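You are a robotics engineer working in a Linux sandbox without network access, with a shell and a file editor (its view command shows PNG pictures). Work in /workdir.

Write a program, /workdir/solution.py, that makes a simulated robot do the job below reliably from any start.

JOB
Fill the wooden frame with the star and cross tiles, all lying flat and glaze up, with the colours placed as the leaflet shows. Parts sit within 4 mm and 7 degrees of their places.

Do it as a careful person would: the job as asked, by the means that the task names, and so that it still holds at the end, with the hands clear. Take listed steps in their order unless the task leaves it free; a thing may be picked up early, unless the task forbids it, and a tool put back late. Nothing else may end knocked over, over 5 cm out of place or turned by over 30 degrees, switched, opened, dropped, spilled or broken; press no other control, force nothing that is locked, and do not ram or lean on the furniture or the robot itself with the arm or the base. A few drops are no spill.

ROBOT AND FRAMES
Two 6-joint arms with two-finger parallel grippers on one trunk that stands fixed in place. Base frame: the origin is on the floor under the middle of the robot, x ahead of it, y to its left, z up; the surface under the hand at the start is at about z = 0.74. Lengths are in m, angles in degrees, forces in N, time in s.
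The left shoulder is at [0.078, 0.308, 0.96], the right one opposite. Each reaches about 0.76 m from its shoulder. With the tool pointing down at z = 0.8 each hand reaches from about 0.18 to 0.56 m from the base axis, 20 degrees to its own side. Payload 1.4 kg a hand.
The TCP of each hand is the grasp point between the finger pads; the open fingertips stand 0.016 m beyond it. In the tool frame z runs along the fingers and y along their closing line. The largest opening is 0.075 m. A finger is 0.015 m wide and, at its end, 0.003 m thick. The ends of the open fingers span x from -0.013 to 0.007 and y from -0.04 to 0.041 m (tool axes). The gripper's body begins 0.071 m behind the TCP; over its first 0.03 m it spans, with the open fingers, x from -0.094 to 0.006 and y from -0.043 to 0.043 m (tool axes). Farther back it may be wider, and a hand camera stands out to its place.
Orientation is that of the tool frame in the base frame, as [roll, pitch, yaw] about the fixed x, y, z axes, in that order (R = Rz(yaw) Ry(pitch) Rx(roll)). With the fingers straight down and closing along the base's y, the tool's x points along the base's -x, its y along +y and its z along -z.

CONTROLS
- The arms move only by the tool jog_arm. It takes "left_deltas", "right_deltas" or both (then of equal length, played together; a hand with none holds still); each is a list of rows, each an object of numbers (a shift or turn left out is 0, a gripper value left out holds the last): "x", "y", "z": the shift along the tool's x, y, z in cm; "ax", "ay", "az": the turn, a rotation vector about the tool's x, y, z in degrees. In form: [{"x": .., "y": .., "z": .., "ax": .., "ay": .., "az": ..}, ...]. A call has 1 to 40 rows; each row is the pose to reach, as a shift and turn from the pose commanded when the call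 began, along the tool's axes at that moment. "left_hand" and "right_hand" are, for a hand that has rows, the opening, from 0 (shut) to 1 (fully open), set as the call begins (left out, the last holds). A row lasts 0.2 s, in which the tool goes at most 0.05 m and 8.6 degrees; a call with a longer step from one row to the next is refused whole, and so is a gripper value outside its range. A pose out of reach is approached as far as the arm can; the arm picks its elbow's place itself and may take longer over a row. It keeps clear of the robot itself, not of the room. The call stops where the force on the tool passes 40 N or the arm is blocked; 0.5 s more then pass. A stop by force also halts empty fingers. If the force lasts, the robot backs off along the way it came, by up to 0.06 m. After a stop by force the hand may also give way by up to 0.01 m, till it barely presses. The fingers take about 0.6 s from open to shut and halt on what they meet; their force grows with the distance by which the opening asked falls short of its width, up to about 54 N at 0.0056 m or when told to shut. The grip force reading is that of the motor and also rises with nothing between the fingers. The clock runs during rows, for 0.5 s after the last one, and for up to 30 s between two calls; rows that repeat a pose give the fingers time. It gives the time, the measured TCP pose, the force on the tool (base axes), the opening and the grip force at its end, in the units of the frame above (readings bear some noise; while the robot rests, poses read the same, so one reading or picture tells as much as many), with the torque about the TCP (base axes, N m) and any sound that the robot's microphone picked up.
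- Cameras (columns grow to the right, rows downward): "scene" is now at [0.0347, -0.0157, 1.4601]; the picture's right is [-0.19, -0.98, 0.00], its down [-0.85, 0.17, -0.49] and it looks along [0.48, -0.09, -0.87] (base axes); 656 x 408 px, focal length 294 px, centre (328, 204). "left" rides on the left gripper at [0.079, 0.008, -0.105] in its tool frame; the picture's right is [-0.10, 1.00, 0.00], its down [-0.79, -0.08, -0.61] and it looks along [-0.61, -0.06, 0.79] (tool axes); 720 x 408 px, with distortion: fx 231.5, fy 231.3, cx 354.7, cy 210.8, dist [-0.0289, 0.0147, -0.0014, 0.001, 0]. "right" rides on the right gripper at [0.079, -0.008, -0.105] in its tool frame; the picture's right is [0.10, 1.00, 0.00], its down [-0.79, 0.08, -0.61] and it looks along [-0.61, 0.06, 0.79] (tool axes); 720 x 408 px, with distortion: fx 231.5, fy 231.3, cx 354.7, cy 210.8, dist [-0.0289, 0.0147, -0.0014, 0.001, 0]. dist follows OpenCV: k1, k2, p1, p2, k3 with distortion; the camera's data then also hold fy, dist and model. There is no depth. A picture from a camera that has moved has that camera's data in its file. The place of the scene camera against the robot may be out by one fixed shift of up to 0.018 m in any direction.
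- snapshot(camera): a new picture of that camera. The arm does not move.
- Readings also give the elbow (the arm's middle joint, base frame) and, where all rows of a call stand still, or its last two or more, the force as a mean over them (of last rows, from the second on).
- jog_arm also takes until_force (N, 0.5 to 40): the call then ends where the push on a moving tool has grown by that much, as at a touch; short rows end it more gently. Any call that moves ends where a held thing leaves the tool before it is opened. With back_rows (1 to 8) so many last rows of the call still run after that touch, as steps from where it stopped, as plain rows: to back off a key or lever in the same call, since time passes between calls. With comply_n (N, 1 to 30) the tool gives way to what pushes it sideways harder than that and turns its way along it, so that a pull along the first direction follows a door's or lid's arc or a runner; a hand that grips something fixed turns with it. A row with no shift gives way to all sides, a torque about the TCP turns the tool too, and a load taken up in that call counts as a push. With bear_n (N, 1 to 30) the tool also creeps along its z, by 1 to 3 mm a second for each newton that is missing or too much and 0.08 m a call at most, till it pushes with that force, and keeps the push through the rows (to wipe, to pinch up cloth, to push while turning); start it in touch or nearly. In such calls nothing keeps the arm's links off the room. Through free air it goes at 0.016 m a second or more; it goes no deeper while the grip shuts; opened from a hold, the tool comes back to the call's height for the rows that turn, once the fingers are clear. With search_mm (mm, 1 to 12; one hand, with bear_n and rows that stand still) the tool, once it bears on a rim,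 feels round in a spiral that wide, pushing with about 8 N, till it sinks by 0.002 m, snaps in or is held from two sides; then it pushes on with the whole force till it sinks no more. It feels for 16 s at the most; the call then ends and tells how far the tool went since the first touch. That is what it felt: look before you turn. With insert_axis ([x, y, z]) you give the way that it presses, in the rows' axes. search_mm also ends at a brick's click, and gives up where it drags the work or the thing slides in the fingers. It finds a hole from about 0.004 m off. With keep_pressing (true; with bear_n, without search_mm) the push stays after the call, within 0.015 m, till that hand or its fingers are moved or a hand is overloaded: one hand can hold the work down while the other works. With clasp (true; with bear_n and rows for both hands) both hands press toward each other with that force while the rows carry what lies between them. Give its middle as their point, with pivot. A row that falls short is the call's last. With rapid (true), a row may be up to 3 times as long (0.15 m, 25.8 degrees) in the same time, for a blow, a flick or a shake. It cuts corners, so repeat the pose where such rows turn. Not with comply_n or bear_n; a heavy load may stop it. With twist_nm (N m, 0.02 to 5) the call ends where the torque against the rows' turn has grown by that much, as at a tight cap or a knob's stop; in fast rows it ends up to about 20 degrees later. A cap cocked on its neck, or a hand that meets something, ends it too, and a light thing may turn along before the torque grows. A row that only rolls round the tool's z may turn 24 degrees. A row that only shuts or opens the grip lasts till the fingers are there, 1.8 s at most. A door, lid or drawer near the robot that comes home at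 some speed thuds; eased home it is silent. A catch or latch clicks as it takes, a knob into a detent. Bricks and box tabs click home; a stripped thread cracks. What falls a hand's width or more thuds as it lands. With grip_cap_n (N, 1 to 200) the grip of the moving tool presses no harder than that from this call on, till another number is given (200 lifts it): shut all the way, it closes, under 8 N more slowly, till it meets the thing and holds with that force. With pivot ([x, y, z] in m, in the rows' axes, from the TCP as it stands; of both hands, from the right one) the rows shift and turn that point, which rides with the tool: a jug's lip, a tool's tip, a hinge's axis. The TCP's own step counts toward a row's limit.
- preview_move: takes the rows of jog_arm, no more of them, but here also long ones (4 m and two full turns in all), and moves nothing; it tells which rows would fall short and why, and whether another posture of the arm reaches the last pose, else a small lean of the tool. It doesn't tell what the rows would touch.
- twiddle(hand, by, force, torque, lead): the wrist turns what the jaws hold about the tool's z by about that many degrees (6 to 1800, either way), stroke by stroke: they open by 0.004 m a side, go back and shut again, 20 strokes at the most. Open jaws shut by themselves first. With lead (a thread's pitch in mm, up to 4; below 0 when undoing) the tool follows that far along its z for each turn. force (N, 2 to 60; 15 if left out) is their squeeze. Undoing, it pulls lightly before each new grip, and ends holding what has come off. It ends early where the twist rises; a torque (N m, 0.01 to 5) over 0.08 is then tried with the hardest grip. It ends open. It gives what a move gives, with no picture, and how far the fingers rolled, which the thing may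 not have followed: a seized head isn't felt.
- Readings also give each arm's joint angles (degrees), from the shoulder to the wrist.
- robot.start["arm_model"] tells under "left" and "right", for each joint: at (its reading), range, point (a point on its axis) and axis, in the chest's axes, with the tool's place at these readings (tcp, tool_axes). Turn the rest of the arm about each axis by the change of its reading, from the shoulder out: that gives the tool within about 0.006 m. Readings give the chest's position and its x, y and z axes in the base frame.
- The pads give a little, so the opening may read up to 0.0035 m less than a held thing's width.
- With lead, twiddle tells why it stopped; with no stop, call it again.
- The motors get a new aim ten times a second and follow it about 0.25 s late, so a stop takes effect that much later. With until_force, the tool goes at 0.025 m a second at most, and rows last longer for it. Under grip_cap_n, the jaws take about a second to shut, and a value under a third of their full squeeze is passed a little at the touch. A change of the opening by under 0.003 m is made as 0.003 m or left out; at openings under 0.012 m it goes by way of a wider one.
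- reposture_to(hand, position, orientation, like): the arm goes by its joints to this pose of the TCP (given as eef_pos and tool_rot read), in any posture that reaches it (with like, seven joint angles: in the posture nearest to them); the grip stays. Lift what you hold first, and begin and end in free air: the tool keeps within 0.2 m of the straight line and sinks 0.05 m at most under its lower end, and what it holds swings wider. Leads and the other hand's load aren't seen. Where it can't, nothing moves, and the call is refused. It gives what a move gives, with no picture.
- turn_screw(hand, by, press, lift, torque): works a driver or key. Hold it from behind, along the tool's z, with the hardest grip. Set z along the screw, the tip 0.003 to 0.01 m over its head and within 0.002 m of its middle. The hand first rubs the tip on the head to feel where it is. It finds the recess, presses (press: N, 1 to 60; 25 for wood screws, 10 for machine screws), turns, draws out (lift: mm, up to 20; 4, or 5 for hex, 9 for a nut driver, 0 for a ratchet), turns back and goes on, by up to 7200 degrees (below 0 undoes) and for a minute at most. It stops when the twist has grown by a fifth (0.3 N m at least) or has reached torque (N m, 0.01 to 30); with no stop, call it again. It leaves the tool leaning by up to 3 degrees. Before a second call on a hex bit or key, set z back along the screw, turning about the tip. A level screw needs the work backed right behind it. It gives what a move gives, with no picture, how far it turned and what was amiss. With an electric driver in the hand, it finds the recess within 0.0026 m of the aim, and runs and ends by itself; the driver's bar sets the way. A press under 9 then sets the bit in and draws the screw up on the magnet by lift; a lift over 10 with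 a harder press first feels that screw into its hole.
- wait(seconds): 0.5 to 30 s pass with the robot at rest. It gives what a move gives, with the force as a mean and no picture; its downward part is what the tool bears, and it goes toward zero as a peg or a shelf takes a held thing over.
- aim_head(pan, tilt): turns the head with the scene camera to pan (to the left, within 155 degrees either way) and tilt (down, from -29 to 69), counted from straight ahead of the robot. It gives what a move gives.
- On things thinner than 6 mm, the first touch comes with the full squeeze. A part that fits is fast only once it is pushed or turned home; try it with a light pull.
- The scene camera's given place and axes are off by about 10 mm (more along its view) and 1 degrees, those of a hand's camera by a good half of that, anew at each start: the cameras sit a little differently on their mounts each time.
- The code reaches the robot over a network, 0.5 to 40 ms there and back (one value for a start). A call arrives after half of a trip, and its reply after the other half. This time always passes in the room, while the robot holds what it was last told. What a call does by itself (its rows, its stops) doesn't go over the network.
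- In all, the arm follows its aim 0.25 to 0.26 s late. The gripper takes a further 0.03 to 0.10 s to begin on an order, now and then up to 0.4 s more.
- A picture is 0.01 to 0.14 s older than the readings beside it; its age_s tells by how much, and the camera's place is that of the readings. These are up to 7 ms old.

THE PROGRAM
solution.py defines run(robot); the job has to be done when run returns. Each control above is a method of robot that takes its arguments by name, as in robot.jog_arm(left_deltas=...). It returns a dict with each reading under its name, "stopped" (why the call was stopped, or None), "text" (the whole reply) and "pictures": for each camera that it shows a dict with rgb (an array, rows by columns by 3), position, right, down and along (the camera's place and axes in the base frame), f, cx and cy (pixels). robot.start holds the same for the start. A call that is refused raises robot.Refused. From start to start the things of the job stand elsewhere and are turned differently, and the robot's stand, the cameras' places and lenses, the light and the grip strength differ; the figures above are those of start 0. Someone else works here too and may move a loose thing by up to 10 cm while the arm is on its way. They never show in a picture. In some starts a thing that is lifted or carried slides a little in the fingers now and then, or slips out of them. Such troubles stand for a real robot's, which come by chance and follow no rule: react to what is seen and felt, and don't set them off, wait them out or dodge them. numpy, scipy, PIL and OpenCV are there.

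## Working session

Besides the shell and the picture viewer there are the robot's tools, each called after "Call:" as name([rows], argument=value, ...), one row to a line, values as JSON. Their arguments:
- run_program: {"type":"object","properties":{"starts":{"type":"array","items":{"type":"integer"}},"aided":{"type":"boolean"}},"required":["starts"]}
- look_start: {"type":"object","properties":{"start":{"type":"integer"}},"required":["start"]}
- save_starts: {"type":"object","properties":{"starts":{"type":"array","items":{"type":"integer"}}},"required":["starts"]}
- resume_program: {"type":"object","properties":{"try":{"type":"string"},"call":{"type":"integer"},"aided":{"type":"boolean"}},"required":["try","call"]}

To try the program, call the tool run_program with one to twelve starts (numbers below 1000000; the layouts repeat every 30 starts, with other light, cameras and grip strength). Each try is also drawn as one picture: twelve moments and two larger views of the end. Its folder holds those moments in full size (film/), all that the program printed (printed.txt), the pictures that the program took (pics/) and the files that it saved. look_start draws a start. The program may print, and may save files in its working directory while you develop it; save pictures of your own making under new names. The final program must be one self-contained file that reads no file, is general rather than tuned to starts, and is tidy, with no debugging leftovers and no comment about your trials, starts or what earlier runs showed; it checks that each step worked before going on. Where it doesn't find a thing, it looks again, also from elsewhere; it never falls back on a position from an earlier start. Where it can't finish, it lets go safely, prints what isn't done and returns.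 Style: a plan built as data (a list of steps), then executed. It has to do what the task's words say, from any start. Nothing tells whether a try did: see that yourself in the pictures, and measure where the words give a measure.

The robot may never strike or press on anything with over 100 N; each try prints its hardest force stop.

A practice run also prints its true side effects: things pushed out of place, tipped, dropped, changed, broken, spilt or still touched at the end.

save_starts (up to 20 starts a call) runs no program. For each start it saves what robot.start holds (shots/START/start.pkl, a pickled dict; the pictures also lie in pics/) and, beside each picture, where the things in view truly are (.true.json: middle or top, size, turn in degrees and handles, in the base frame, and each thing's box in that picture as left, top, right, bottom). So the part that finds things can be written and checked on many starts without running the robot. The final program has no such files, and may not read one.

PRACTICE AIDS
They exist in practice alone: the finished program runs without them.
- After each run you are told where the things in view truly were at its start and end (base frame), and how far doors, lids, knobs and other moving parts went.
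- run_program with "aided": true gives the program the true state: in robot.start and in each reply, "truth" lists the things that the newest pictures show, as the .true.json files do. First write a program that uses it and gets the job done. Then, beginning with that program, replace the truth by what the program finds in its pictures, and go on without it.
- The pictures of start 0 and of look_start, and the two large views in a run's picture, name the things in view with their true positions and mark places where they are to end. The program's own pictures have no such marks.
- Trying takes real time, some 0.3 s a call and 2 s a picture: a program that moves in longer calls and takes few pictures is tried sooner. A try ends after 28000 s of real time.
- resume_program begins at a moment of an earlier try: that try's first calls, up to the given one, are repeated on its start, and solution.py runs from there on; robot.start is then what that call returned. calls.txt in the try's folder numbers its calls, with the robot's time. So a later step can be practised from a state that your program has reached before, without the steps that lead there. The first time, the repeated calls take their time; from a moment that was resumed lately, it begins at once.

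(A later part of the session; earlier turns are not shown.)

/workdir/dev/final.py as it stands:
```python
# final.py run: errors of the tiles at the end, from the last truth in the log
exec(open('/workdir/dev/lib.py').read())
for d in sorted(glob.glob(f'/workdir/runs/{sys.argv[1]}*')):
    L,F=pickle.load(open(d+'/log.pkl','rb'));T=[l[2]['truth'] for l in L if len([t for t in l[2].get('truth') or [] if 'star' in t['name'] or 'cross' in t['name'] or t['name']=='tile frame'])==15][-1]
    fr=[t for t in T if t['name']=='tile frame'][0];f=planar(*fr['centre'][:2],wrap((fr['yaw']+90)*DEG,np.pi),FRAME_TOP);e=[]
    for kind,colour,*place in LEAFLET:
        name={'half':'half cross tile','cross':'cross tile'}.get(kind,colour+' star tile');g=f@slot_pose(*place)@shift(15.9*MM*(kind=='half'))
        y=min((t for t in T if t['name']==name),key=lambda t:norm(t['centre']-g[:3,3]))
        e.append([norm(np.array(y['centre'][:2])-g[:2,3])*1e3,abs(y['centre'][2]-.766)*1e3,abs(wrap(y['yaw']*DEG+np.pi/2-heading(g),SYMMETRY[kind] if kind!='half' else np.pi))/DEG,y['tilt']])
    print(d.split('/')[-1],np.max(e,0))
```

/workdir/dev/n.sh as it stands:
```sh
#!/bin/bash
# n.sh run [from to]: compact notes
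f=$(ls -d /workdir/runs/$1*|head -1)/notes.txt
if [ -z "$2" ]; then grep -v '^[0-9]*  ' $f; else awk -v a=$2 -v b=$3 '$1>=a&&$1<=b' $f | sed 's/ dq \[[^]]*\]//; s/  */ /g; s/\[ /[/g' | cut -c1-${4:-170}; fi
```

Call:
run_program(starts=[124,125,126,127,128,129,144,145,146,147,148,150], aided=true)

```text
start 124: the program ran to its end; ended at 1105 s after 681 calls; force stops 0; side effects: none; picture: runs/043_start124/film.png
truly, at the start (base frame, m): tile frame middle [0.489, 0.08, 0.757], turned -92.0 degrees; blue star tile middle [0.405, 0.307, 0.754], turned -92.0 degrees; yellow star tile middle [0.493, 0.392, 0.754], turned -66.0 degrees; cross tile middle [0.587, 0.342, 0.754], turned -72.0 degrees; yellow star tile middle [0.408, 0.396, 0.754], turned -53.0 degrees; white star tile middle [0.49, 0.304, 0.754], turned -40.0 degrees; white star tile middle [0.497, 0.481, 0.754], turned -79.0 degrees; blue star tile middle [0.412, 0.484, 0.754], turned -27.0 degrees; half cross tile middle [0.386, -0.181, 0.754], turned -86.0 degrees; cross tile middle [0.55, -0.227, 0.754], turned -101.0 degrees; half cross tile middle [0.384, -0.362, 0.754], turned -99.0 degrees; half cross tile middle [0.385, -0.267, 0.754], turned -21.0 degrees; half cross tile middle [0.435, -0.359, 0.754], turned 84.0 degrees; half cross tile middle [0.446, -0.275, 0.754], turned 99.0 degrees; half cross tile middle [0.452, -0.19, 0.754], turned 174.0 degrees; right tile tray middle [0.507, -0.273, 0.747], turned -91.0 degrees
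truly, at the end (base frame, m): tile frame middle [0.359, 0.065, 0.757], turned -92.0 degrees; blue star tile middle [0.39, 0.0, 0.766], turned -137.0 degrees; yellow star tile middle [0.324, 0.001, 0.766], turned -137.0 degrees; cross tile middle [0.359, 0.033, 0.766], turned -92.0 degrees; yellow star tile middle [0.393, 0.128, 0.766], turned -92.0 degrees; white star tile middle [0.391, 0.064, 0.766], turned -48.0 degrees; white star tile middle [0.329, 0.065, 0.766], turned -91.0 degrees; blue star tile middle [0.328, 0.13, 0.766], turned -92.0 degrees; half cross tile middle [0.357, -0.015, 0.766], turned -1.0 degrees; cross tile middle [0.361, 0.097, 0.766], turned -91.0 degrees; half cross tile middle [0.406, 0.032, 0.766], turned 89.0 degrees; half cross tile middle [0.408, 0.095, 0.766], turned 89.0 degrees; half cross tile middle [0.312, 0.097, 0.766], turned -91.0 degrees; half cross tile middle [0.31, 0.034, 0.766], turned -92.0 degrees; half cross tile middle [0.361, 0.145, 0.766], turned 178.0 degrees; yellow t-shirt middle [0.351, -0.559, 0.773], its own corners (two of the hem, then the upper outer ends) [[0.287, -0.554, 0.741], [0.325, -0.564, 0.741], [0.376, -0.652, 0.741], [0.301, -0.48, 0.741]], the middle of its top edge [0.448, -0.575, 0.741], 22% lying open
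Setback in lay('half', 'teal', 0, 3, -90): the tile does not lie flat
Setback in lay('half', 'teal', 0, -3, 90): the frame is not where it was
Setback in lay('half', 'teal', 0, -3, 90): the frame is not where it was
Setback in lay('star', 'white', -1, 0, 0): things have changed about the tile

start 125: the program ran to its end; ended at 998 s after 646 calls; force stops 0; side effects: none; picture: runs/043_start125/film.png
truly, at the start (base frame, m): tile frame middle [0.469, -0.033, 0.757], turned -122.0 degrees; blue star tile middle [0.407, 0.202, 0.754], turned -89.0 degrees; yellow star tile middle [0.49, 0.292, 0.754], turned -63.0 degrees; cross tile middle [0.587, 0.248, 0.754], turned -69.0 degrees; yellow star tile middle [0.405, 0.29, 0.754], turned -50.0 degrees; white star tile middle [0.492, 0.204, 0.754], turned -37.0 degrees; white star tile middle [0.488, 0.381, 0.754], turned -76.0 degrees; blue star tile middle [0.403, 0.379, 0.754], turned -24.0 degrees; half cross tile middle [0.377, -0.271, 0.754], turned -82.0 degrees; cross tile middle [0.544, -0.304, 0.754], turned -97.0 degrees; half cross tile middle [0.388, -0.451, 0.754], turned -95.0 degrees; half cross tile middle [0.382, -0.357, 0.754], turned -17.0 degrees; half cross tile middle [0.439, -0.444, 0.754], turned 88.0 degrees; half cross tile middle [0.444, -0.36, 0.754], turned 103.0 degrees; half cross tile middle [0.443, -0.275, 0.754], turned 178.0 degrees; right tile tray middle [0.505, -0.353, 0.747], turned -87.0 degrees
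truly, at the end (base frame, m): tile frame middle [0.364, -0.003, 0.757], turned -97.0 degrees; blue star tile middle [0.34, 0.065, 0.766], turned -97.0 degrees; yellow star tile middle [0.404, 0.056, 0.766], turned -52.0 degrees; cross tile middle [0.36, -0.035, 0.766], turned -97.0 degrees; yellow star tile middle [0.325, -0.064, 0.766], turned -141.0 degrees; white star tile middle [0.396, -0.008, 0.766], turned -52.0 degrees; white star tile middle [0.332, -0.001, 0.766], turned -97.0 degrees; blue star tile middle [0.387, -0.071, 0.766], turned -52.0 degrees; half cross tile middle [0.354, -0.083, 0.766], turned -6.0 degrees; cross tile middle [0.368, 0.028, 0.766], turned -97.0 degrees; half cross tile middle [0.408, -0.041, 0.766], turned 83.0 degrees; half cross tile middle [0.416, 0.023, 0.766], turned 83.0 degrees; half cross tile middle [0.313, -0.03, 0.766], turned -97.0 degrees; half cross tile middle [0.319, 0.032, 0.766], turned -97.0 degrees; half cross tile middle [0.373, 0.076, 0.766], turned 174.0 degrees; yellow t-shirt middle [0.351, -0.659, 0.773], its own corners (two of the hem, then the upper outer ends) [[0.287, -0.654, 0.741], [0.325, -0.664, 0.741], [0.376, -0.752, 0.741], [0.301, -0.58, 0.741]], the middle of its top edge [0.448, -0.675, 0.741], 22% lying open
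Setback in lay('half', 'teal', 0, 3, -90): things have changed about the tile
Setback in lay('star', 'yellow', 1, 2, 0): the arm was stopped on its way
Setback in lay('star', 'blue', -1, 2, 0): the arm was stopped on its way

start 126: the program ran to its end; ended at 1667 s after 871 calls; force stops 0; side effects: none; picture: runs/043_start126/film.png
truly, at the start (base frame, m): tile frame middle [0.582, 0.02, 0.757], turned -68.0 degrees; blue star tile middle [0.461, 0.234, 0.754], turned -90.0 degrees; yellow star tile middle [0.547, 0.322, 0.754], turned -64.0 degrees; cross tile middle [0.643, 0.275, 0.754], turned -70.0 degrees; yellow star tile middle [0.462, 0.323, 0.754], turned -51.0 degrees; white star tile middle [0.546, 0.234, 0.754], turned -38.0 degrees; white star tile middle [0.548, 0.41, 0.754], turned -77.0 degrees; blue star tile middle [0.463, 0.411, 0.754], turned -25.0 degrees; half cross tile middle [0.471, -0.215, 0.754], turned -82.0 degrees; cross tile middle [0.637, -0.25, 0.754], turned -97.0 degrees; half cross tile middle [0.48, -0.395, 0.754], turned -95.0 degrees; half cross tile middle [0.475, -0.301, 0.754], turned -17.0 degrees; half cross tile middle [0.531, -0.389, 0.754], turned 88.0 degrees; half cross tile middle [0.537, -0.304, 0.754], turned 103.0 degrees; half cross tile middle [0.537, -0.22, 0.754], turned 178.0 degrees; yellow t-shirt middle [0.451, -0.609, 0.773], its own corners (two of the hem, then the upper outer ends) [[0.387, -0.604, 0.741], [0.425, -0.614, 0.741], [0.476, -0.702, 0.741], [0.401, -0.53, 0.741]], the middle of its top edge [0.548, -0.625, 0.741], 22% lying open
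truly, at the end (base frame, m): tile frame middle [0.362, 0.009, 0.757], turned -94.0 degrees; blue star tile middle [0.335, 0.075, 0.766], turned -94.0 degrees; yellow star tile middle [0.327, -0.053, 0.766], turned -94.0 degrees; cross tile middle [0.365, 0.04, 0.766], turned -94.0 degrees; yellow star tile middle [0.398, 0.07, 0.766], turned -94.0 degrees; white star tile middle [0.331, 0.011, 0.766], turned -4.0 degrees; white star tile middle [0.394, 0.007, 0.766], turned 175.0 degrees; blue star tile middle [0.39, -0.056, 0.766], turned -50.0 degrees; half cross tile middle [0.357, -0.07, 0.766], turned -4.0 degrees; cross tile middle [0.361, -0.023, 0.766], turned -94.0 degrees; half cross tile middle [0.409, -0.026, 0.766], turned 86.0 degrees; half cross tile middle [0.412, 0.037, 0.766], turned 85.0 degrees; half cross tile middle [0.317, 0.043, 0.766], turned -94.0 degrees; half cross tile middle [0.313, -0.021, 0.766], turned -95.0 degrees; half cross tile middle [0.368, 0.089, 0.766], turned 175.0 degrees; yellow t-shirt middle [0.451, -0.609, 0.773], its own corners (two of the hem, then the upper outer ends) [[0.387, -0.604, 0.741], [0.425, -0.614, 0.741], [0.476, -0.702, 0.741], [0.401, -0.53, 0.741]], the middle of its top edge [0.548, -0.625, 0.741], 22% lying open
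Setback in lay('star', 'blue', 1, -2, 0): the tile is not in the hand

start 127: the program ran to its end; ended at 1070 s after 676 calls; force stops 0; side effects: none; picture: runs/043_start127/film.png
truly, at the start (base frame, m): tile frame middle [0.58, -0.155, 0.757], turned -76.0 degrees; blue star tile middle [0.479, 0.096, 0.754], turned -93.0 degrees; yellow star tile middle [0.568, 0.18, 0.754], turned -67.0 degrees; cross tile middle [0.662, 0.129, 0.754], turned -73.0 degrees; yellow star tile middle [0.483, 0.184, 0.754], turned -54.0 degrees; white star tile middle [0.564, 0.092, 0.754], turned -41.0 degrees; white star tile middle [0.572, 0.268, 0.754], turned -80.0 degrees; blue star tile middle [0.487, 0.273, 0.754], turned -28.0 degrees; half cross tile middle [0.492, -0.369, 0.754], turned -90.0 degrees; cross tile middle [0.652, -0.426, 0.754], turned -105.0 degrees; half cross tile middle [0.477, -0.549, 0.754], turned -103.0 degrees; half cross tile middle [0.485, -0.455, 0.754], turned -25.0 degrees; half cross tile middle [0.528, -0.549, 0.754], turned 80.0 degrees; half cross tile middle [0.546, -0.466, 0.754], turned 95.0 degrees; half cross tile middle [0.557, -0.383, 0.754], turned 170.0 degrees; yellow t-shirt middle [0.451, -0.759, 0.773], its own corners (two of the hem, then the upper outer ends) [[0.387, -0.754, 0.741], [0.425, -0.764, 0.741], [0.476, -0.852, 0.741], [0.401, -0.68, 0.741]], the middle of its top edge [0.548, -0.775, 0.741], 22% lying open
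truly, at the end (base frame, m): tile frame middle [0.353, -0.082, 0.757], turned -99.0 degrees; blue star tile middle [0.332, -0.013, 0.766], turned -99.0 degrees; yellow star tile middle [0.311, -0.141, 0.766], turned -144.0 degrees; cross tile middle [0.348, -0.114, 0.766], turned -99.0 degrees; yellow star tile middle [0.395, -0.023, 0.766], turned -54.0 degrees; white star tile middle [0.322, -0.078, 0.766], turned -55.0 degrees; white star tile middle [0.385, -0.088, 0.766], turned -100.0 degrees; blue star tile middle [0.373, -0.151, 0.766], turned -54.0 degrees; half cross tile middle [0.395, -0.122, 0.766], turned 80.0 degrees; cross tile middle [0.358, -0.05, 0.766], turned -8.0 degrees; half cross tile middle [0.339, -0.161, 0.766], turned -9.0 degrees; half cross tile middle [0.405, -0.059, 0.766], turned 81.0 degrees; half cross tile middle [0.3, -0.108, 0.766], turned -99.0 degrees; half cross tile middle [0.311, -0.044, 0.766], turned -98.0 degrees; half cross tile middle [0.366, -0.003, 0.766], turned 171.0 degrees; right tile tray middle [0.606, -0.469, 0.747], turned -95.0 degrees
Setback in get_ready(): the fingers are not seen well
Setback in pull_frame(): the frame is not in the hand
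Setback in lay('half', 'teal', -2, 1, 0): things have changed about the tile

start 128: the program ran to its end; ended at 1098 s after 692 calls; force stops 2, the hardest at 40 N; side effects: none; picture: runs/043_start128/film.png
truly, at the start (base frame, m): tile frame middle [0.521, 0.055, 0.757], turned -82.0 degrees; blue star tile middle [0.46, 0.33, 0.754], turned -95.0 degrees; yellow star tile middle [0.553, 0.411, 0.754], turned -69.0 degrees; cross tile middle [0.644, 0.356, 0.754], turned -75.0 degrees; yellow star tile middle [0.468, 0.418, 0.754], turned -56.0 degrees; white star tile middle [0.545, 0.323, 0.754], turned -43.0 degrees; white star tile middle [0.561, 0.499, 0.754], turned -82.0 degrees; blue star tile middle [0.476, 0.506, 0.754], turned -30.0 degrees; half cross tile middle [0.445, -0.173, 0.754], turned -85.0 degrees; cross tile middle [0.609, -0.216, 0.754], turned -100.0 degrees; half cross tile middle [0.445, -0.353, 0.754], turned -98.0 degrees; half cross tile middle [0.445, -0.259, 0.754], turned -20.0 degrees; half cross tile middle [0.497, -0.35, 0.754], turned 85.0 degrees; half cross tile middle [0.507, -0.265, 0.754], turned 100.0 degrees; half cross tile middle [0.511, -0.181, 0.754], turned 175.0 degrees; yellow t-shirt middle [0.401, -0.559, 0.773], its own corners (two of the hem, then the upper outer ends) [[0.337, -0.554, 0.741], [0.375, -0.564, 0.741], [0.426, -0.652, 0.741], [0.351, -0.48, 0.741]], the middle of its top edge [0.498, -0.575, 0.741], 22% lying open
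truly, at the end (base frame, m): tile frame middle [0.367, 0.02, 0.757], turned -97.0 degrees; blue star tile middle [0.391, -0.048, 0.766], turned -143.0 degrees; yellow star tile middle [0.328, -0.04, 0.766], turned -97.0 degrees; cross tile middle [0.364, -0.012, 0.766], turned -97.0 degrees; yellow star tile middle [0.406, 0.078, 0.766], turned -97.0 degrees; white star tile middle [0.4, 0.015, 0.766], turned -98.0 degrees; white star tile middle [0.336, 0.023, 0.766], turned -97.0 degrees; blue star tile middle [0.343, 0.088, 0.766], turned -97.0 degrees; half cross tile middle [0.357, -0.06, 0.766], turned -6.0 degrees; cross tile middle [0.371, 0.051, 0.766], turned -96.0 degrees; half cross tile middle [0.412, -0.019, 0.766], turned 82.0 degrees; half cross tile middle [0.419, 0.044, 0.766], turned 83.0 degrees; half cross tile middle [0.315, -0.006, 0.766], turned -97.0 degrees; half cross tile middle [0.324, 0.058, 0.766], turned -97.0 degrees; half cross tile middle [0.377, 0.1, 0.766], turned 173.0 degrees; yellow t-shirt middle [0.401, -0.559, 0.773], its own corners (two of the hem, then the upper outer ends) [[0.337, -0.554, 0.741], [0.375, -0.564, 0.741], [0.426, -0.652, 0.741], [0.351, -0.48, 0.741]], the middle of its top edge [0.498, -0.575, 0.741], 22% lying open
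Setback in pull_frame(): the frame is not in the hand
Setback in lay('star', 'white', -1, 0, 0): the tile is not in the hand
Setback in lay('star', 'white', -1, 0, 0): the tile is not in the hand
Setback in lay('star', 'white', -1, 0, 0): the tile is not in the hand
Setback in lay('star', 'white', -1, 0, 0): the tile is not in the hand

start 129: the program ran to its end; ended at 1361 s after 825 calls; force stops 0; side effects: none; picture: runs/043_start129/film.png
truly, at the start (base frame, m): tile frame middle [0.463, -0.094, 0.757], turned -78.0 degrees; blue star tile middle [0.407, 0.126, 0.754], turned -82.0 degrees; yellow star tile middle [0.478, 0.225, 0.754], turned -56.0 degrees; cross tile middle [0.58, 0.193, 0.754], turned -62.0 degrees; yellow star tile middle [0.394, 0.213, 0.754], turned -43.0 degrees; white star tile middle [0.491, 0.138, 0.754], turned -30.0 degrees; white star tile middle [0.465, 0.313, 0.754], turned -69.0 degrees; blue star tile middle [0.381, 0.3, 0.754], turned -17.0 degrees; half cross tile middle [0.384, -0.296, 0.754], turned -86.0 degrees; cross tile middle [0.547, -0.342, 0.754], turned -101.0 degrees; half cross tile middle [0.381, -0.476, 0.754], turned -99.0 degrees; half cross tile middle [0.382, -0.382, 0.754], turned -21.0 degrees; half cross tile middle [0.432, -0.473, 0.754], turned 84.0 degrees; half cross tile middle [0.444, -0.389, 0.754], turned 99.0 degrees; half cross tile middle [0.45, -0.305, 0.754], turned 174.0 degrees; right tile tray middle [0.505, -0.388, 0.747], turned -91.0 degrees
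truly, at the end (base frame, m): tile frame middle [0.35, -0.068, 0.757], turned -99.0 degrees; blue star tile middle [0.372, -0.137, 0.766], turned -144.0 degrees; yellow star tile middle [0.309, -0.127, 0.766], turned -143.0 degrees; cross tile middle [0.346, -0.1, 0.766], turned -99.0 degrees; yellow star tile middle [0.392, -0.01, 0.766], turned -55.0 degrees; white star tile middle [0.319, -0.065, 0.766], turned -54.0 degrees; white star tile middle [0.383, -0.074, 0.766], turned -99.0 degrees; blue star tile middle [0.327, -0.001, 0.766], turned -54.0 degrees; half cross tile middle [0.338, -0.147, 0.766], turned -8.0 degrees; cross tile middle [0.355, -0.038, 0.766], turned -98.0 degrees; half cross tile middle [0.393, -0.107, 0.766], turned 81.0 degrees; half cross tile middle [0.402, -0.045, 0.766], turned 82.0 degrees; half cross tile middle [0.298, -0.094, 0.766], turned -99.0 degrees; half cross tile middle [0.308, -0.03, 0.766], turned -98.0 degrees; half cross tile middle [0.362, 0.01, 0.766], turned 171.0 degrees; yellow t-shirt middle [0.351, -0.709, 0.773], its own corners (two of the hem, then the upper outer ends) [[0.287, -0.704, 0.741], [0.325, -0.714, 0.741], [0.376, -0.802, 0.741], [0.301, -0.63, 0.741]], the middle of its top edge [0.448, -0.725, 0.741], 22% lying open
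Setback in lay('star', 'blue', -1, 2, 0): the tile does not go into its slot
Setback in lay('star', 'blue', -1, 2, 0): the tile does not go into its slot
Setback in lay('star', 'blue', -1, 2, 0): the tile does not go into its slot

start 144: the program ran to its end; ended at 1135 s after 714 calls; force stops 0; side effects: none; picture: runs/043_start144/film.png
truly, at the start (base frame, m): tile frame middle [0.616, -0.014, 0.757], turned -96.0 degrees; blue star tile middle [0.471, 0.18, 0.754], turned -85.0 degrees; yellow star tile middle [0.548, 0.276, 0.754], turned -59.0 degrees; cross tile middle [0.648, 0.238, 0.754], turned -65.0 degrees; yellow star tile middle [0.463, 0.268, 0.754], turned -46.0 degrees; white star tile middle [0.556, 0.188, 0.754], turned -33.0 degrees; white star tile middle [0.54, 0.364, 0.754], turned -72.0 degrees; blue star tile middle [0.456, 0.356, 0.754], turned -20.0 degrees; half cross tile middle [0.49, -0.264, 0.754], turned -83.0 degrees; cross tile middle [0.656, -0.3, 0.754], turned -98.0 degrees; half cross tile middle [0.497, -0.444, 0.754], turned -96.0 degrees; half cross tile middle [0.493, -0.35, 0.754], turned -18.0 degrees; half cross tile middle [0.548, -0.438, 0.754], turned 87.0 degrees; half cross tile middle [0.555, -0.354, 0.754], turned 102.0 degrees; half cross tile middle [0.556, -0.269, 0.754], turned 177.0 degrees; yellow t-shirt middle [0.451, -0.659, 0.773], its own corners (two of the hem, then the upper outer ends) [[0.387, -0.654, 0.741], [0.425, -0.664, 0.741], [0.476, -0.752, 0.741], [0.401, -0.58, 0.741]], the middle of its top edge [0.548, -0.675, 0.741], 22% lying open
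truly, at the end (base frame, m): tile frame middle [0.376, -0.004, 0.757], turned -103.0 degrees; blue star tile middle [0.359, 0.066, 0.766], turned -103.0 degrees; yellow star tile middle [0.331, -0.059, 0.766], turned -103.0 degrees; cross tile middle [0.369, -0.034, 0.766], turned -103.0 degrees; yellow star tile middle [0.422, 0.052, 0.766], turned -103.0 degrees; white star tile middle [0.346, 0.003, 0.766], turned -58.0 degrees; white star tile middle [0.408, -0.011, 0.766], turned -103.0 degrees; blue star tile middle [0.394, -0.073, 0.766], turned -57.0 degrees; half cross tile middle [0.417, -0.045, 0.766], turned 77.0 degrees; cross tile middle [0.383, 0.027, 0.766], turned -13.0 degrees; half cross tile middle [0.359, -0.081, 0.766], turned -13.0 degrees; half cross tile middle [0.431, 0.016, 0.766], turned 77.0 degrees; half cross tile middle [0.324, -0.025, 0.766], turned -103.0 degrees; half cross tile middle [0.336, 0.038, 0.766], turned -103.0 degrees; half cross tile middle [0.394, 0.074, 0.766], turned 168.0 degrees; yellow t-shirt middle [0.451, -0.659, 0.773], its own corners (two of the hem, then the upper outer ends) [[0.387, -0.654, 0.741], [0.425, -0.664, 0.741], [0.476, -0.752, 0.741], [0.401, -0.58, 0.741]], the middle of its top edge [0.548, -0.675, 0.741], 22% lying open
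Setback in pull_frame(): the frame is not in the hand

start 145: the program ran to its end; ended at 2030 s after 1167 calls; force stops 0; side effects: none; picture: runs/043_start145/film.png
truly, at the start (base frame, m): tile frame middle [0.575, -0.059, 0.757], turned -68.0 degrees; blue star tile middle [0.457, 0.196, 0.754], turned -95.0 degrees; yellow star tile middle [0.55, 0.277, 0.754], turned -69.0 degrees; cross tile middle [0.641, 0.222, 0.754], turned -75.0 degrees; yellow star tile middle [0.465, 0.284, 0.754], turned -56.0 degrees; white star tile middle [0.542, 0.189, 0.754], turned -43.0 degrees; white star tile middle [0.557, 0.365, 0.754], turned -82.0 degrees; blue star tile middle [0.473, 0.372, 0.754], turned -30.0 degrees; half cross tile middle [0.5, -0.284, 0.754], turned -84.0 degrees; cross tile middle [0.665, -0.324, 0.754], turned -99.0 degrees; half cross tile middle [0.504, -0.464, 0.754], turned -97.0 degrees; half cross tile middle [0.502, -0.37, 0.754], turned -19.0 degrees; half cross tile middle [0.555, -0.46, 0.754], turned 86.0 degrees; half cross tile middle [0.564, -0.375, 0.754], turned 101.0 degrees; half cross tile middle [0.566, -0.291, 0.754], turned 176.0 degrees; yellow t-shirt middle [0.451, -0.659, 0.773], its own corners (two of the hem, then the upper outer ends) [[0.387, -0.654, 0.741], [0.425, -0.664, 0.741], [0.476, -0.752, 0.741], [0.401, -0.58, 0.741]], the middle of its top edge [0.548, -0.675, 0.741], 22% lying open
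truly, at the end (base frame, m): tile frame middle [0.372, 0.006, 0.757], turned -99.0 degrees; blue star tile middle [0.393, -0.063, 0.766], turned -99.0 degrees; yellow star tile middle [0.329, -0.052, 0.766], turned -144.0 degrees; cross tile middle [0.377, 0.038, 0.766], turned -99.0 degrees; yellow star tile middle [0.414, 0.064, 0.766], turned -100.0 degrees; white star tile middle [0.403, 0.001, 0.766], turned -55.0 degrees; white star tile middle [0.341, 0.011, 0.766], turned 170.0 degrees; blue star tile middle [0.351, 0.075, 0.766], turned -55.0 degrees; half cross tile middle [0.415, -0.033, 0.766], turned 80.0 degrees; cross tile middle [0.367, -0.027, 0.766], turned 80.0 degrees; half cross tile middle [0.359, -0.073, 0.766], turned -10.0 degrees; half cross tile middle [0.425, 0.029, 0.766], turned 80.0 degrees; half cross tile middle [0.319, -0.019, 0.766], turned -99.0 degrees; half cross tile middle [0.33, 0.045, 0.766], turned -99.0 degrees; half cross tile middle [0.385, 0.085, 0.766], turned 170.0 degrees; yellow t-shirt middle [0.451, -0.659, 0.773], its own corners (two of the hem, then the upper outer ends) [[0.387, -0.654, 0.741], [0.425, -0.664, 0.741], [0.476, -0.752, 0.741], [0.401, -0.58, 0.741]], the middle of its top edge [0.548, -0.675, 0.741], 22% lying open
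Setback in lay('star', 'white', 1, 0, 0): the tile is not in the hand
Setback in lay('cross', 'teal', 0, 1, 0): the fingers did not get down to their place
Setback in lay('cross', 'teal', 0, 1, 0): the fingers did not get down to their place
Setback in lay('cross', 'teal', 0, -1, 0): the arm was stopped on its way
Setback in lay('cross', 'teal', 0, -1, 0): the fingers did not get down to their place
Setback in lay('cross', 'teal', 0, -1, 0): the arm was stopped on its way
Setback in lay('half', 'teal', -2, -1, 0): things have changed about the tile

start 146: the program ran to its end; ended at 979 s after 630 calls; force stops 0; side effects: none; picture: runs/043_start146/film.png
truly, at the start (base frame, m): tile frame middle [0.499, 0.053, 0.757], turned -70.0 degrees; blue star tile middle [0.412, 0.283, 0.754], turned -88.0 degrees; yellow star tile middle [0.494, 0.374, 0.754], turned -62.0 degrees; cross tile middle [0.592, 0.33, 0.754], turned -68.0 degrees; yellow star tile middle [0.409, 0.371, 0.754], turned -49.0 degrees; white star tile middle [0.497, 0.285, 0.754], turned -36.0 degrees; white star tile middle [0.492, 0.462, 0.754], turned -75.0 degrees; blue star tile middle [0.407, 0.46, 0.754], turned -23.0 degrees; half cross tile middle [0.381, -0.158, 0.754], turned -90.0 degrees; cross tile middle [0.541, -0.216, 0.754], turned -105.0 degrees; half cross tile middle [0.366, -0.338, 0.754], turned -103.0 degrees; half cross tile middle [0.374, -0.244, 0.754], turned -25.0 degrees; half cross tile middle [0.417, -0.339, 0.754], turned 80.0 degrees; half cross tile middle [0.435, -0.256, 0.754], turned 95.0 degrees; half cross tile middle [0.446, -0.172, 0.754], turned 170.0 degrees; right tile tray middle [0.495, -0.258, 0.747], turned -95.0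 degrees
truly, at the end (base frame, m): tile frame middle [0.368, 0.033, 0.757], turned -97.0 degrees; blue star tile middle [0.391, -0.034, 0.766], turned -98.0 degrees; yellow star tile middle [0.329, -0.027, 0.766], turned -98.0 degrees; cross tile middle [0.365, 0.002, 0.766], turned -98.0 degrees; yellow star tile middle [0.408, 0.093, 0.766], turned -97.0 degrees; white star tile middle [0.4, 0.029, 0.766], turned -53.0 degrees; white star tile middle [0.338, 0.038, 0.766], turned -142.0 degrees; blue star tile middle [0.344, 0.101, 0.766], turned -98.0 degrees; half cross tile middle [0.325, 0.071, 0.766], turned -97.0 degrees; cross tile middle [0.373, 0.066, 0.766], turned -97.0 degrees; half cross tile middle [0.358, -0.047, 0.766], turned -7.0 degrees; half cross tile middle [0.42, 0.058, 0.766], turned 83.0 degrees; half cross tile middle [0.412, -0.005, 0.766], turned 82.0 degrees; half cross tile middle [0.316, 0.007, 0.766], turned -97.0 degrees; half cross tile middle [0.377, 0.112, 0.766], turned 173.0 degrees; yellow t-shirt middle [0.351, -0.559, 0.773], its own corners (two of the hem, then the upper outer ends) [[0.287, -0.554, 0.741], [0.325, -0.564, 0.741], [0.376, -0.652, 0.741], [0.301, -0.48, 0.741]], the middle of its top edge [0.448, -0.575, 0.741], 22% lying open
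Setback in lay('half', 'teal', 0, 3, -90): the tile does not lie flat
Setback in lay('half', 'teal', 0, -3, 90): the tile does not lie flat

start 147: the program ran to its end; ended at 1202 s after 743 calls; force stops 0; side effects: none; picture: runs/043_start147/film.png
truly, at the start (base frame, m): tile frame middle [0.487, -0.09, 0.757], turned -90.0 degrees; blue star tile middle [0.397, 0.136, 0.754], turned -91.0 degrees; yellow star tile middle [0.483, 0.222, 0.754], turned -65.0 degrees; cross tile middle [0.578, 0.174, 0.754], turned -71.0 degrees; yellow star tile middle [0.398, 0.224, 0.754], turned -52.0 degrees; white star tile middle [0.482, 0.134, 0.754], turned -39.0 degrees; white star tile middle [0.485, 0.311, 0.754], turned -78.0 degrees; blue star tile middle [0.4, 0.312, 0.754], turned -26.0 degrees; half cross tile middle [0.393, -0.323, 0.754], turned -85.0 degrees; cross tile middle [0.557, -0.367, 0.754], turned -100.0 degrees; half cross tile middle [0.393, -0.503, 0.754], turned -98.0 degrees; half cross tile middle [0.393, -0.409, 0.754], turned -20.0 degrees; half cross tile middle [0.444, -0.5, 0.754], turned 85.0 degrees; half cross tile middle [0.455, -0.416, 0.754], turned 100.0 degrees; half cross tile middle [0.459, -0.331, 0.754], turned 175.0 degrees; yellow t-shirt middle [0.351, -0.709, 0.773], its own corners (two of the hem, then the upper outer ends) [[0.287, -0.704, 0.741], [0.325, -0.714, 0.741], [0.376, -0.802, 0.741], [0.301, -0.63, 0.741]], the middle of its top edge [0.448, -0.725, 0.741], 22% lying open
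truly, at the end (base frame, m): tile frame middle [0.368, -0.076, 0.757], turned -99.0 degrees; blue star tile middle [0.391, -0.144, 0.766], turned -100.0 degrees; yellow star tile middle [0.327, -0.135, 0.766], turned -98.0 degrees; cross tile middle [0.363, -0.108, 0.766], turned -99.0 degrees; yellow star tile middle [0.41, -0.017, 0.766], turned -54.0 degrees; white star tile middle [0.336, -0.071, 0.766], turned -98.0 degrees; white star tile middle [0.399, -0.081, 0.766], turned -99.0 degrees; blue star tile middle [0.345, -0.008, 0.766], turned -54.0 degrees; half cross tile middle [0.356, -0.155, 0.766], turned -8.0 degrees; cross tile middle [0.372, -0.043, 0.766], turned -98.0 degrees; half cross tile middle [0.412, -0.115, 0.766], turned 81.0 degrees; half cross tile middle [0.421, -0.052, 0.766], turned 81.0 degrees; half cross tile middle [0.315, -0.101, 0.766], turned -99.0 degrees; half cross tile middle [0.325, -0.037, 0.766], turned -99.0 degrees; half cross tile middle [0.38, 0.003, 0.766], turned 173.0 degrees; yellow t-shirt middle [0.351, -0.709, 0.773], its own corners (two of the hem, then the upper outer ends) [[0.287, -0.704, 0.741], [0.325, -0.714, 0.741], [0.376, -0.802, 0.741], [0.301, -0.63, 0.741]], the middle of its top edge [0.448, -0.725, 0.741], 22% lying open
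Setback in lay('star', 'blue', 1, -2, 0): things have changed about the tile
Setback in lay('star', 'yellow', -1, -2, 0): things have changed about the tile
Setback in lay('star', 'yellow', -1, -2, 0): the frame is not where it was
Setback in lay('star', 'yellow', -1, -2, 0): things have changed about the tile
Setback in lay('star', 'yellow', -1, -2, 0): the frame is not where it was

start 148: the program ran to its end; ended at 1201 s after 734 calls; force stops 0; side effects: none; picture: runs/043_start148/film.png
truly, at the start (base frame, m): tile frame middle [0.462, -0.013, 0.757], turned -104.0 degrees; blue star tile middle [0.375, 0.268, 0.754], turned -101.0 degrees; yellow star tile middle [0.476, 0.337, 0.754], turned -75.0 degrees; cross tile middle [0.561, 0.273, 0.754], turned -81.0 degrees; yellow star tile middle [0.392, 0.354, 0.754], turned -62.0 degrees; white star tile middle [0.458, 0.251, 0.754], turned -49.0 degrees; white star tile middle [0.493, 0.424, 0.754], turned -88.0 degrees; blue star tile middle [0.41, 0.441, 0.754], turned -36.0 degrees; half cross tile middle [0.388, -0.231, 0.754], turned -84.0 degrees; cross tile middle [0.553, -0.27, 0.754], turned -99.0 degrees; half cross tile middle [0.391, -0.411, 0.754], turned -97.0 degrees; half cross tile middle [0.389, -0.316, 0.754], turned -19.0 degrees; half cross tile middle [0.442, -0.406, 0.754], turned 86.0 degrees; half cross tile middle [0.451, -0.322, 0.754], turned 101.0 degrees; half cross tile middle [0.454, -0.237, 0.754], turned 176.0 degrees; right tile tray middle [0.512, -0.318, 0.747], turned -89.0 degrees
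truly, at the end (base frame, m): tile frame middle [0.372, 0.001, 0.757], turned -106.0 degrees; blue star tile middle [0.359, 0.071, 0.766], turned -106.0 degrees; yellow star tile middle [0.325, -0.053, 0.766], turned -106.0 degrees; cross tile middle [0.363, -0.03, 0.766], turned -106.0 degrees; yellow star tile middle [0.421, 0.054, 0.766], turned -106.0 degrees; white star tile middle [0.404, -0.008, 0.766], turned -60.0 degrees; white star tile middle [0.343, 0.009, 0.766], turned -151.0 degrees; blue star tile middle [0.386, -0.069, 0.766], turned -106.0 degrees; half cross tile middle [0.318, -0.019, 0.766], turned -106.0 degrees; cross tile middle [0.382, 0.031, 0.766], turned -105.0 degrees; half cross tile middle [0.41, -0.042, 0.766], turned 74.0 degrees; half cross tile middle [0.428, 0.019, 0.766], turned 74.0 degrees; half cross tile middle [0.351, -0.076, 0.766], turned -16.0 degrees; half cross tile middle [0.335, 0.045, 0.766], turned -106.0 degrees; half cross tile middle [0.395, 0.078, 0.766], turned 164.0 degrees; yellow t-shirt middle [0.351, -0.609, 0.773], its own corners (two of the hem, then the upper outer ends) [[0.287, -0.604, 0.741], [0.325, -0.614, 0.741], [0.376, -0.702, 0.741], [0.301, -0.53, 0.741]], the middle of its top edge [0.448, -0.625, 0.741], 22% lying open
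Setback in lay('star', 'blue', -1, 2, 0): the tile does not go into its slot
Setback in lay('star', 'blue', -1, 2, 0): the tile is not in the hand

start 150: the program ran to its end; ended at 1246 s after 718 calls; force stops 0; side effects: none; picture: runs/043_start150/film.png
truly, at the start (base frame, m): tile frame middle [0.462, -0.073, 0.757], turned -75.0 degrees; blue star tile middle [0.384, 0.134, 0.754], turned -91.0 degrees; yellow star tile middle [0.47, 0.22, 0.754], turned -65.0 degrees; cross tile middle [0.565, 0.172, 0.754], turned -71.0 degrees; yellow star tile middle [0.385, 0.222, 0.754], turned -52.0 degrees; white star tile middle [0.469, 0.132, 0.754], turned -39.0 degrees; white star tile middle [0.472, 0.309, 0.754], turned -78.0 degrees; blue star tile middle [0.387, 0.31, 0.754], turned -26.0 degrees; half cross tile middle [0.396, -0.322, 0.754], turned -83.0 degrees; cross tile middle [0.562, -0.359, 0.754], turned -98.0 degrees; half cross tile middle [0.404, -0.502, 0.754], turned -96.0 degrees; half cross tile middle [0.399, -0.408, 0.754], turned -18.0 degrees; half cross tile middle [0.455, -0.497, 0.754], turned 87.0 degrees; half cross tile middle [0.461, -0.412, 0.754], turned 102.0 degrees; half cross tile middle [0.462, -0.327, 0.754], turned 177.0 degrees; right tile tray middle [0.522, -0.407, 0.747], turned -88.0 degrees
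truly, at the end (base frame, m): tile frame middle [0.356, -0.051, 0.757], turned -98.0 degrees; blue star tile middle [0.379, -0.119, 0.766], turned -144.0 degrees; yellow star tile middle [0.315, -0.11, 0.766], turned -143.0 degrees; cross tile middle [0.352, -0.082, 0.766], turned -98.0 degrees; yellow star tile middle [0.395, 0.008, 0.766], turned -52.0 degrees; white star tile middle [0.324, -0.047, 0.766], turned -98.0 degrees; white star tile middle [0.387, -0.056, 0.766], turned -98.0 degrees; blue star tile middle [0.332, 0.017, 0.766], turned -53.0 degrees; half cross tile middle [0.344, -0.13, 0.766], turned -9.0 degrees; cross tile middle [0.36, -0.02, 0.766], turned -97.0 degrees; half cross tile middle [0.399, -0.089, 0.766], turned 82.0 degrees; half cross tile middle [0.408, -0.027, 0.766], turned 83.0 degrees; half cross tile middle [0.304, -0.076, 0.766], turned -97.0 degrees; half cross tile middle [0.312, -0.013, 0.766], turned -98.0 degrees; half cross tile middle [0.365, 0.028, 0.766], turned 171.0 degrees; yellow t-shirt middle [0.351, -0.709, 0.773], its own corners (two of the hem, then the upper outer ends) [[0.287, -0.704, 0.741], [0.325, -0.714, 0.741], [0.376, -0.802, 0.741], [0.301, -0.63, 0.741]], the middle of its top edge [0.448, -0.725, 0.741], 22% lying open
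Setback in lay('star', 'white', 1, 0, 0): the tile is not in the hand
```

```bash
cd /workdir; for s in 124 125 126 127 128 129 144 145 146 147 148 150; do python3 dev/final.py 043_start$s 2>&1 | tail -1 | cut -c4-60; done | tr '\n' ' '; echo; for s in 124 146; do n=$(grep "does not lie flat" runs/043_start$s/notes.txt | head -1 | cut -d' ' -f1); dev/n.sh 043_start$s $((n-24)) $n 200 | grep "OFF\|SEAT\|CHECK\|INSERT" | grep -v " tile " | sed 's/frame ([^)]*) b([^)]*)//; s/seen [0-9.]*//'; done;  grep "CHECK" runs/043_start146/notes.txt | cut -c1-150 | head -4
```

```text
_start124 [2.36 0.   1.   0.  ] _start125 [2.91 0.   1.   0.  ] _start126 [1.96 0.   1.   0.  ] _start127 [1.87 0.   1.   0.  ] _start128 [1.98 0.   1.   0.  ] _start129 [2.14 0.   1.   0.  ] _start144 [2.36 0.   1.   0.  ] _start145 [1.31 0.   1.   0.  ] _start146 [2.16 0.   1.   0.  ] _start147 [1.65 0.   2.   0.  ] _start148 [2.77 0.   1.   0.  ] _start150 [2.27 0.   1.   0.  ] 
174 INSERT (0 96 0.0 -90.0) aside [-0.0 -1.0] q [62 63 51 52 114 62]
176  sc 0.70  OFF [5.5 5.6 38.6 -1.2 -3.0 0.3] miss 8.3 T[6.2 3.4 40.5 3.0]
178  sc 0.53  OFF [4.1 -3.1 19.0 -0.0 -0.4 -0.1] miss 5.2 T[4.5 -4.7 19.5 1.0]
180  sc 0.54  OFF [1.8 -1.3 19.8 0.6 -0.0 0.6] miss 2.4 T[2.4 -2.7 19.5 2.0]
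182  sc 0.54  OFF [1.1 0.1 20.4 1.1 0.1 0.1] miss 1.2 T[1.4 -0.8 20.5 2.0]
184  sc 0.63  OFF [2.0 -0.9 7.3 0.2 -0.9 -0.5] miss 2.7 T[2.4 -1.7 7.5 2.0]
184 SEAT lowest 1.3 snug [-1.1 0.0]
186  sc 0.62  OFF [2.4 -2.7 0.3 -0.7 -0.9 -0.3] miss 4.0 T[2.5 -3.7 0.5 1.0]
188  sc 0.63  OFF [1.8 -0.3 1.0 -0.3 -0.8 -0.0] miss 2.0 T[2.4 -1.7 1.5 2.0]
190  sc 0.62  OFF [0.1 0.3 1.3 -0.1 -0.5 0.3] miss 0.5 T[0.4 -0.8 1.5 2.0]
198 CHECK half (0 96 0.0 -90.0) False 0.03n 0.07n [-0.1 0.4 -0.2] T[0.4 -0.8 -0.5 0.0] WRONG
170 INSERT (0 96 0.0 -90.0) aside [-0.0 -1.0] q [55 64 51 58 110 62]
172  sc 0.54  OFF [13.4 -4.4 32.0 -0.7 -3.4 0.3] miss 15.1 T[13.5 -5.2 33.5 3.0]
174  sc 0.55  OFF [2.2 0.2 22.4 -0.3 -0.2 0.2] miss 2.3 T[2.0 -1.6 23.5 1.0]
176  sc 0.54  OFF [-1.0 0.7 8.8 -0.6 0.1 0.1] miss 1.2 T[-1.1 -0.9 10.5 1.0]
176 SEAT lowest 1.5 snug [-1.1 0.0]
178  sc 0.55  OFF [2.2 -0.6 4.5 -1.1 -0.4 0.2] miss 2.5 T[3.1 -2.4 6.5 0.0]
180  sc 0.55  OFF [1.0 0.1 3.7 -1.1 -0.3 0.3] miss 1.2 T[1.0 -1.7 5.5 0.0]
182  sc 0.52  OFF [0.7 -0.4 2.7 -1.4 0.3 0.1] miss 1.0 T[1.0 -1.7 3.5 1.0]
184  sc 0.53  OFF [0.1 -0.2 2.6 -1.0 0.5 0.2] miss 0.4 T[0.0 -1.8 3.5 1.0]
188 CHECK half (0 96 0.0 -90.0) False -0.01n [0.1 -0.2 0.2] T[0.0 -1.8 -0.5 0.0] WRONG
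188 CHECK half (0 96 0.0 -90.0) False -0.01n [ 0.1 -0.2  0.2]  T[ 0.0 -1.8 -0.5  0.0] WRONG
306 CHECK half (0 -96 0.0 90.0) False 0.05 -0.03n [ 1.4  0.6 -0.1]  T[-0.3  1.2 -0.5  0.0] WRONG
```

```bash
cd /workdir; ls; ls dev | head -100; wc -l src/*.py; diff -rq src dev/src_v11; cat build.sh
```

```text
build.sh
dev
pics
runs
shots
solution.py
src
start0
a.png
an1.py
an10.py
an11.py
an12.py
an13.py
an14.py
an15.py
an2.py
an3.py
an4.py
an5.py
an6.py
an7.py
an8.py
an9.py
b.png
base.py
crop.py
debug.py
e1.py
e2.py
e3.py
e4.py
final.py
geo1.py
geo2.py
geo3.py
grid.py
judge.pkl
judge2.pkl
kin0.py
kin1.py
laid.pkl
lib.py
looks.py
m0.png
m1.png
m2.png
mk_laid.py
mont.py
n.sh
odd.pkl
odd.py
ov.py
replay.py
s.sh
show.py
solid0.py
src_v1
src_v10
src_v11
src_v2
src_v3
src_v4
src_v5
src_v6
src_v7
src_v8
src_v9
st.py
state.py
sub.py
t1.py
t10.py
t11.py
t12.py
t13.py
t14.py
t15.py
t16.py
t17.py
t18.py
t19.py
t2.py
t20.py
t21.py
t22.py
t3.py
t30.py
t31.py
t32.py
t33.py
t34.py
t35.py
t36.py
t37.py
t38.py
t4.py
t40.py
t41.py
t42.py
t43.py
t44.py
t45.py
t45.txt
t46.py
t47.py
t48.py
t49.py
  318 src/a_geometry.py
  275 src/b_vision.py
  260 src/c_arm.py
  166 src/d_plan.py
  754 src/e_job.py
 1773 total
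#!/bin/bash
cd /workdir
if [ "$1" = final ]; then cat src/*.py > solution.py; else cat src/*.py dev/debug.py "$@" > solution.py; fi
python3 -c "import ast;ast.parse(open('solution.py').read())"
```

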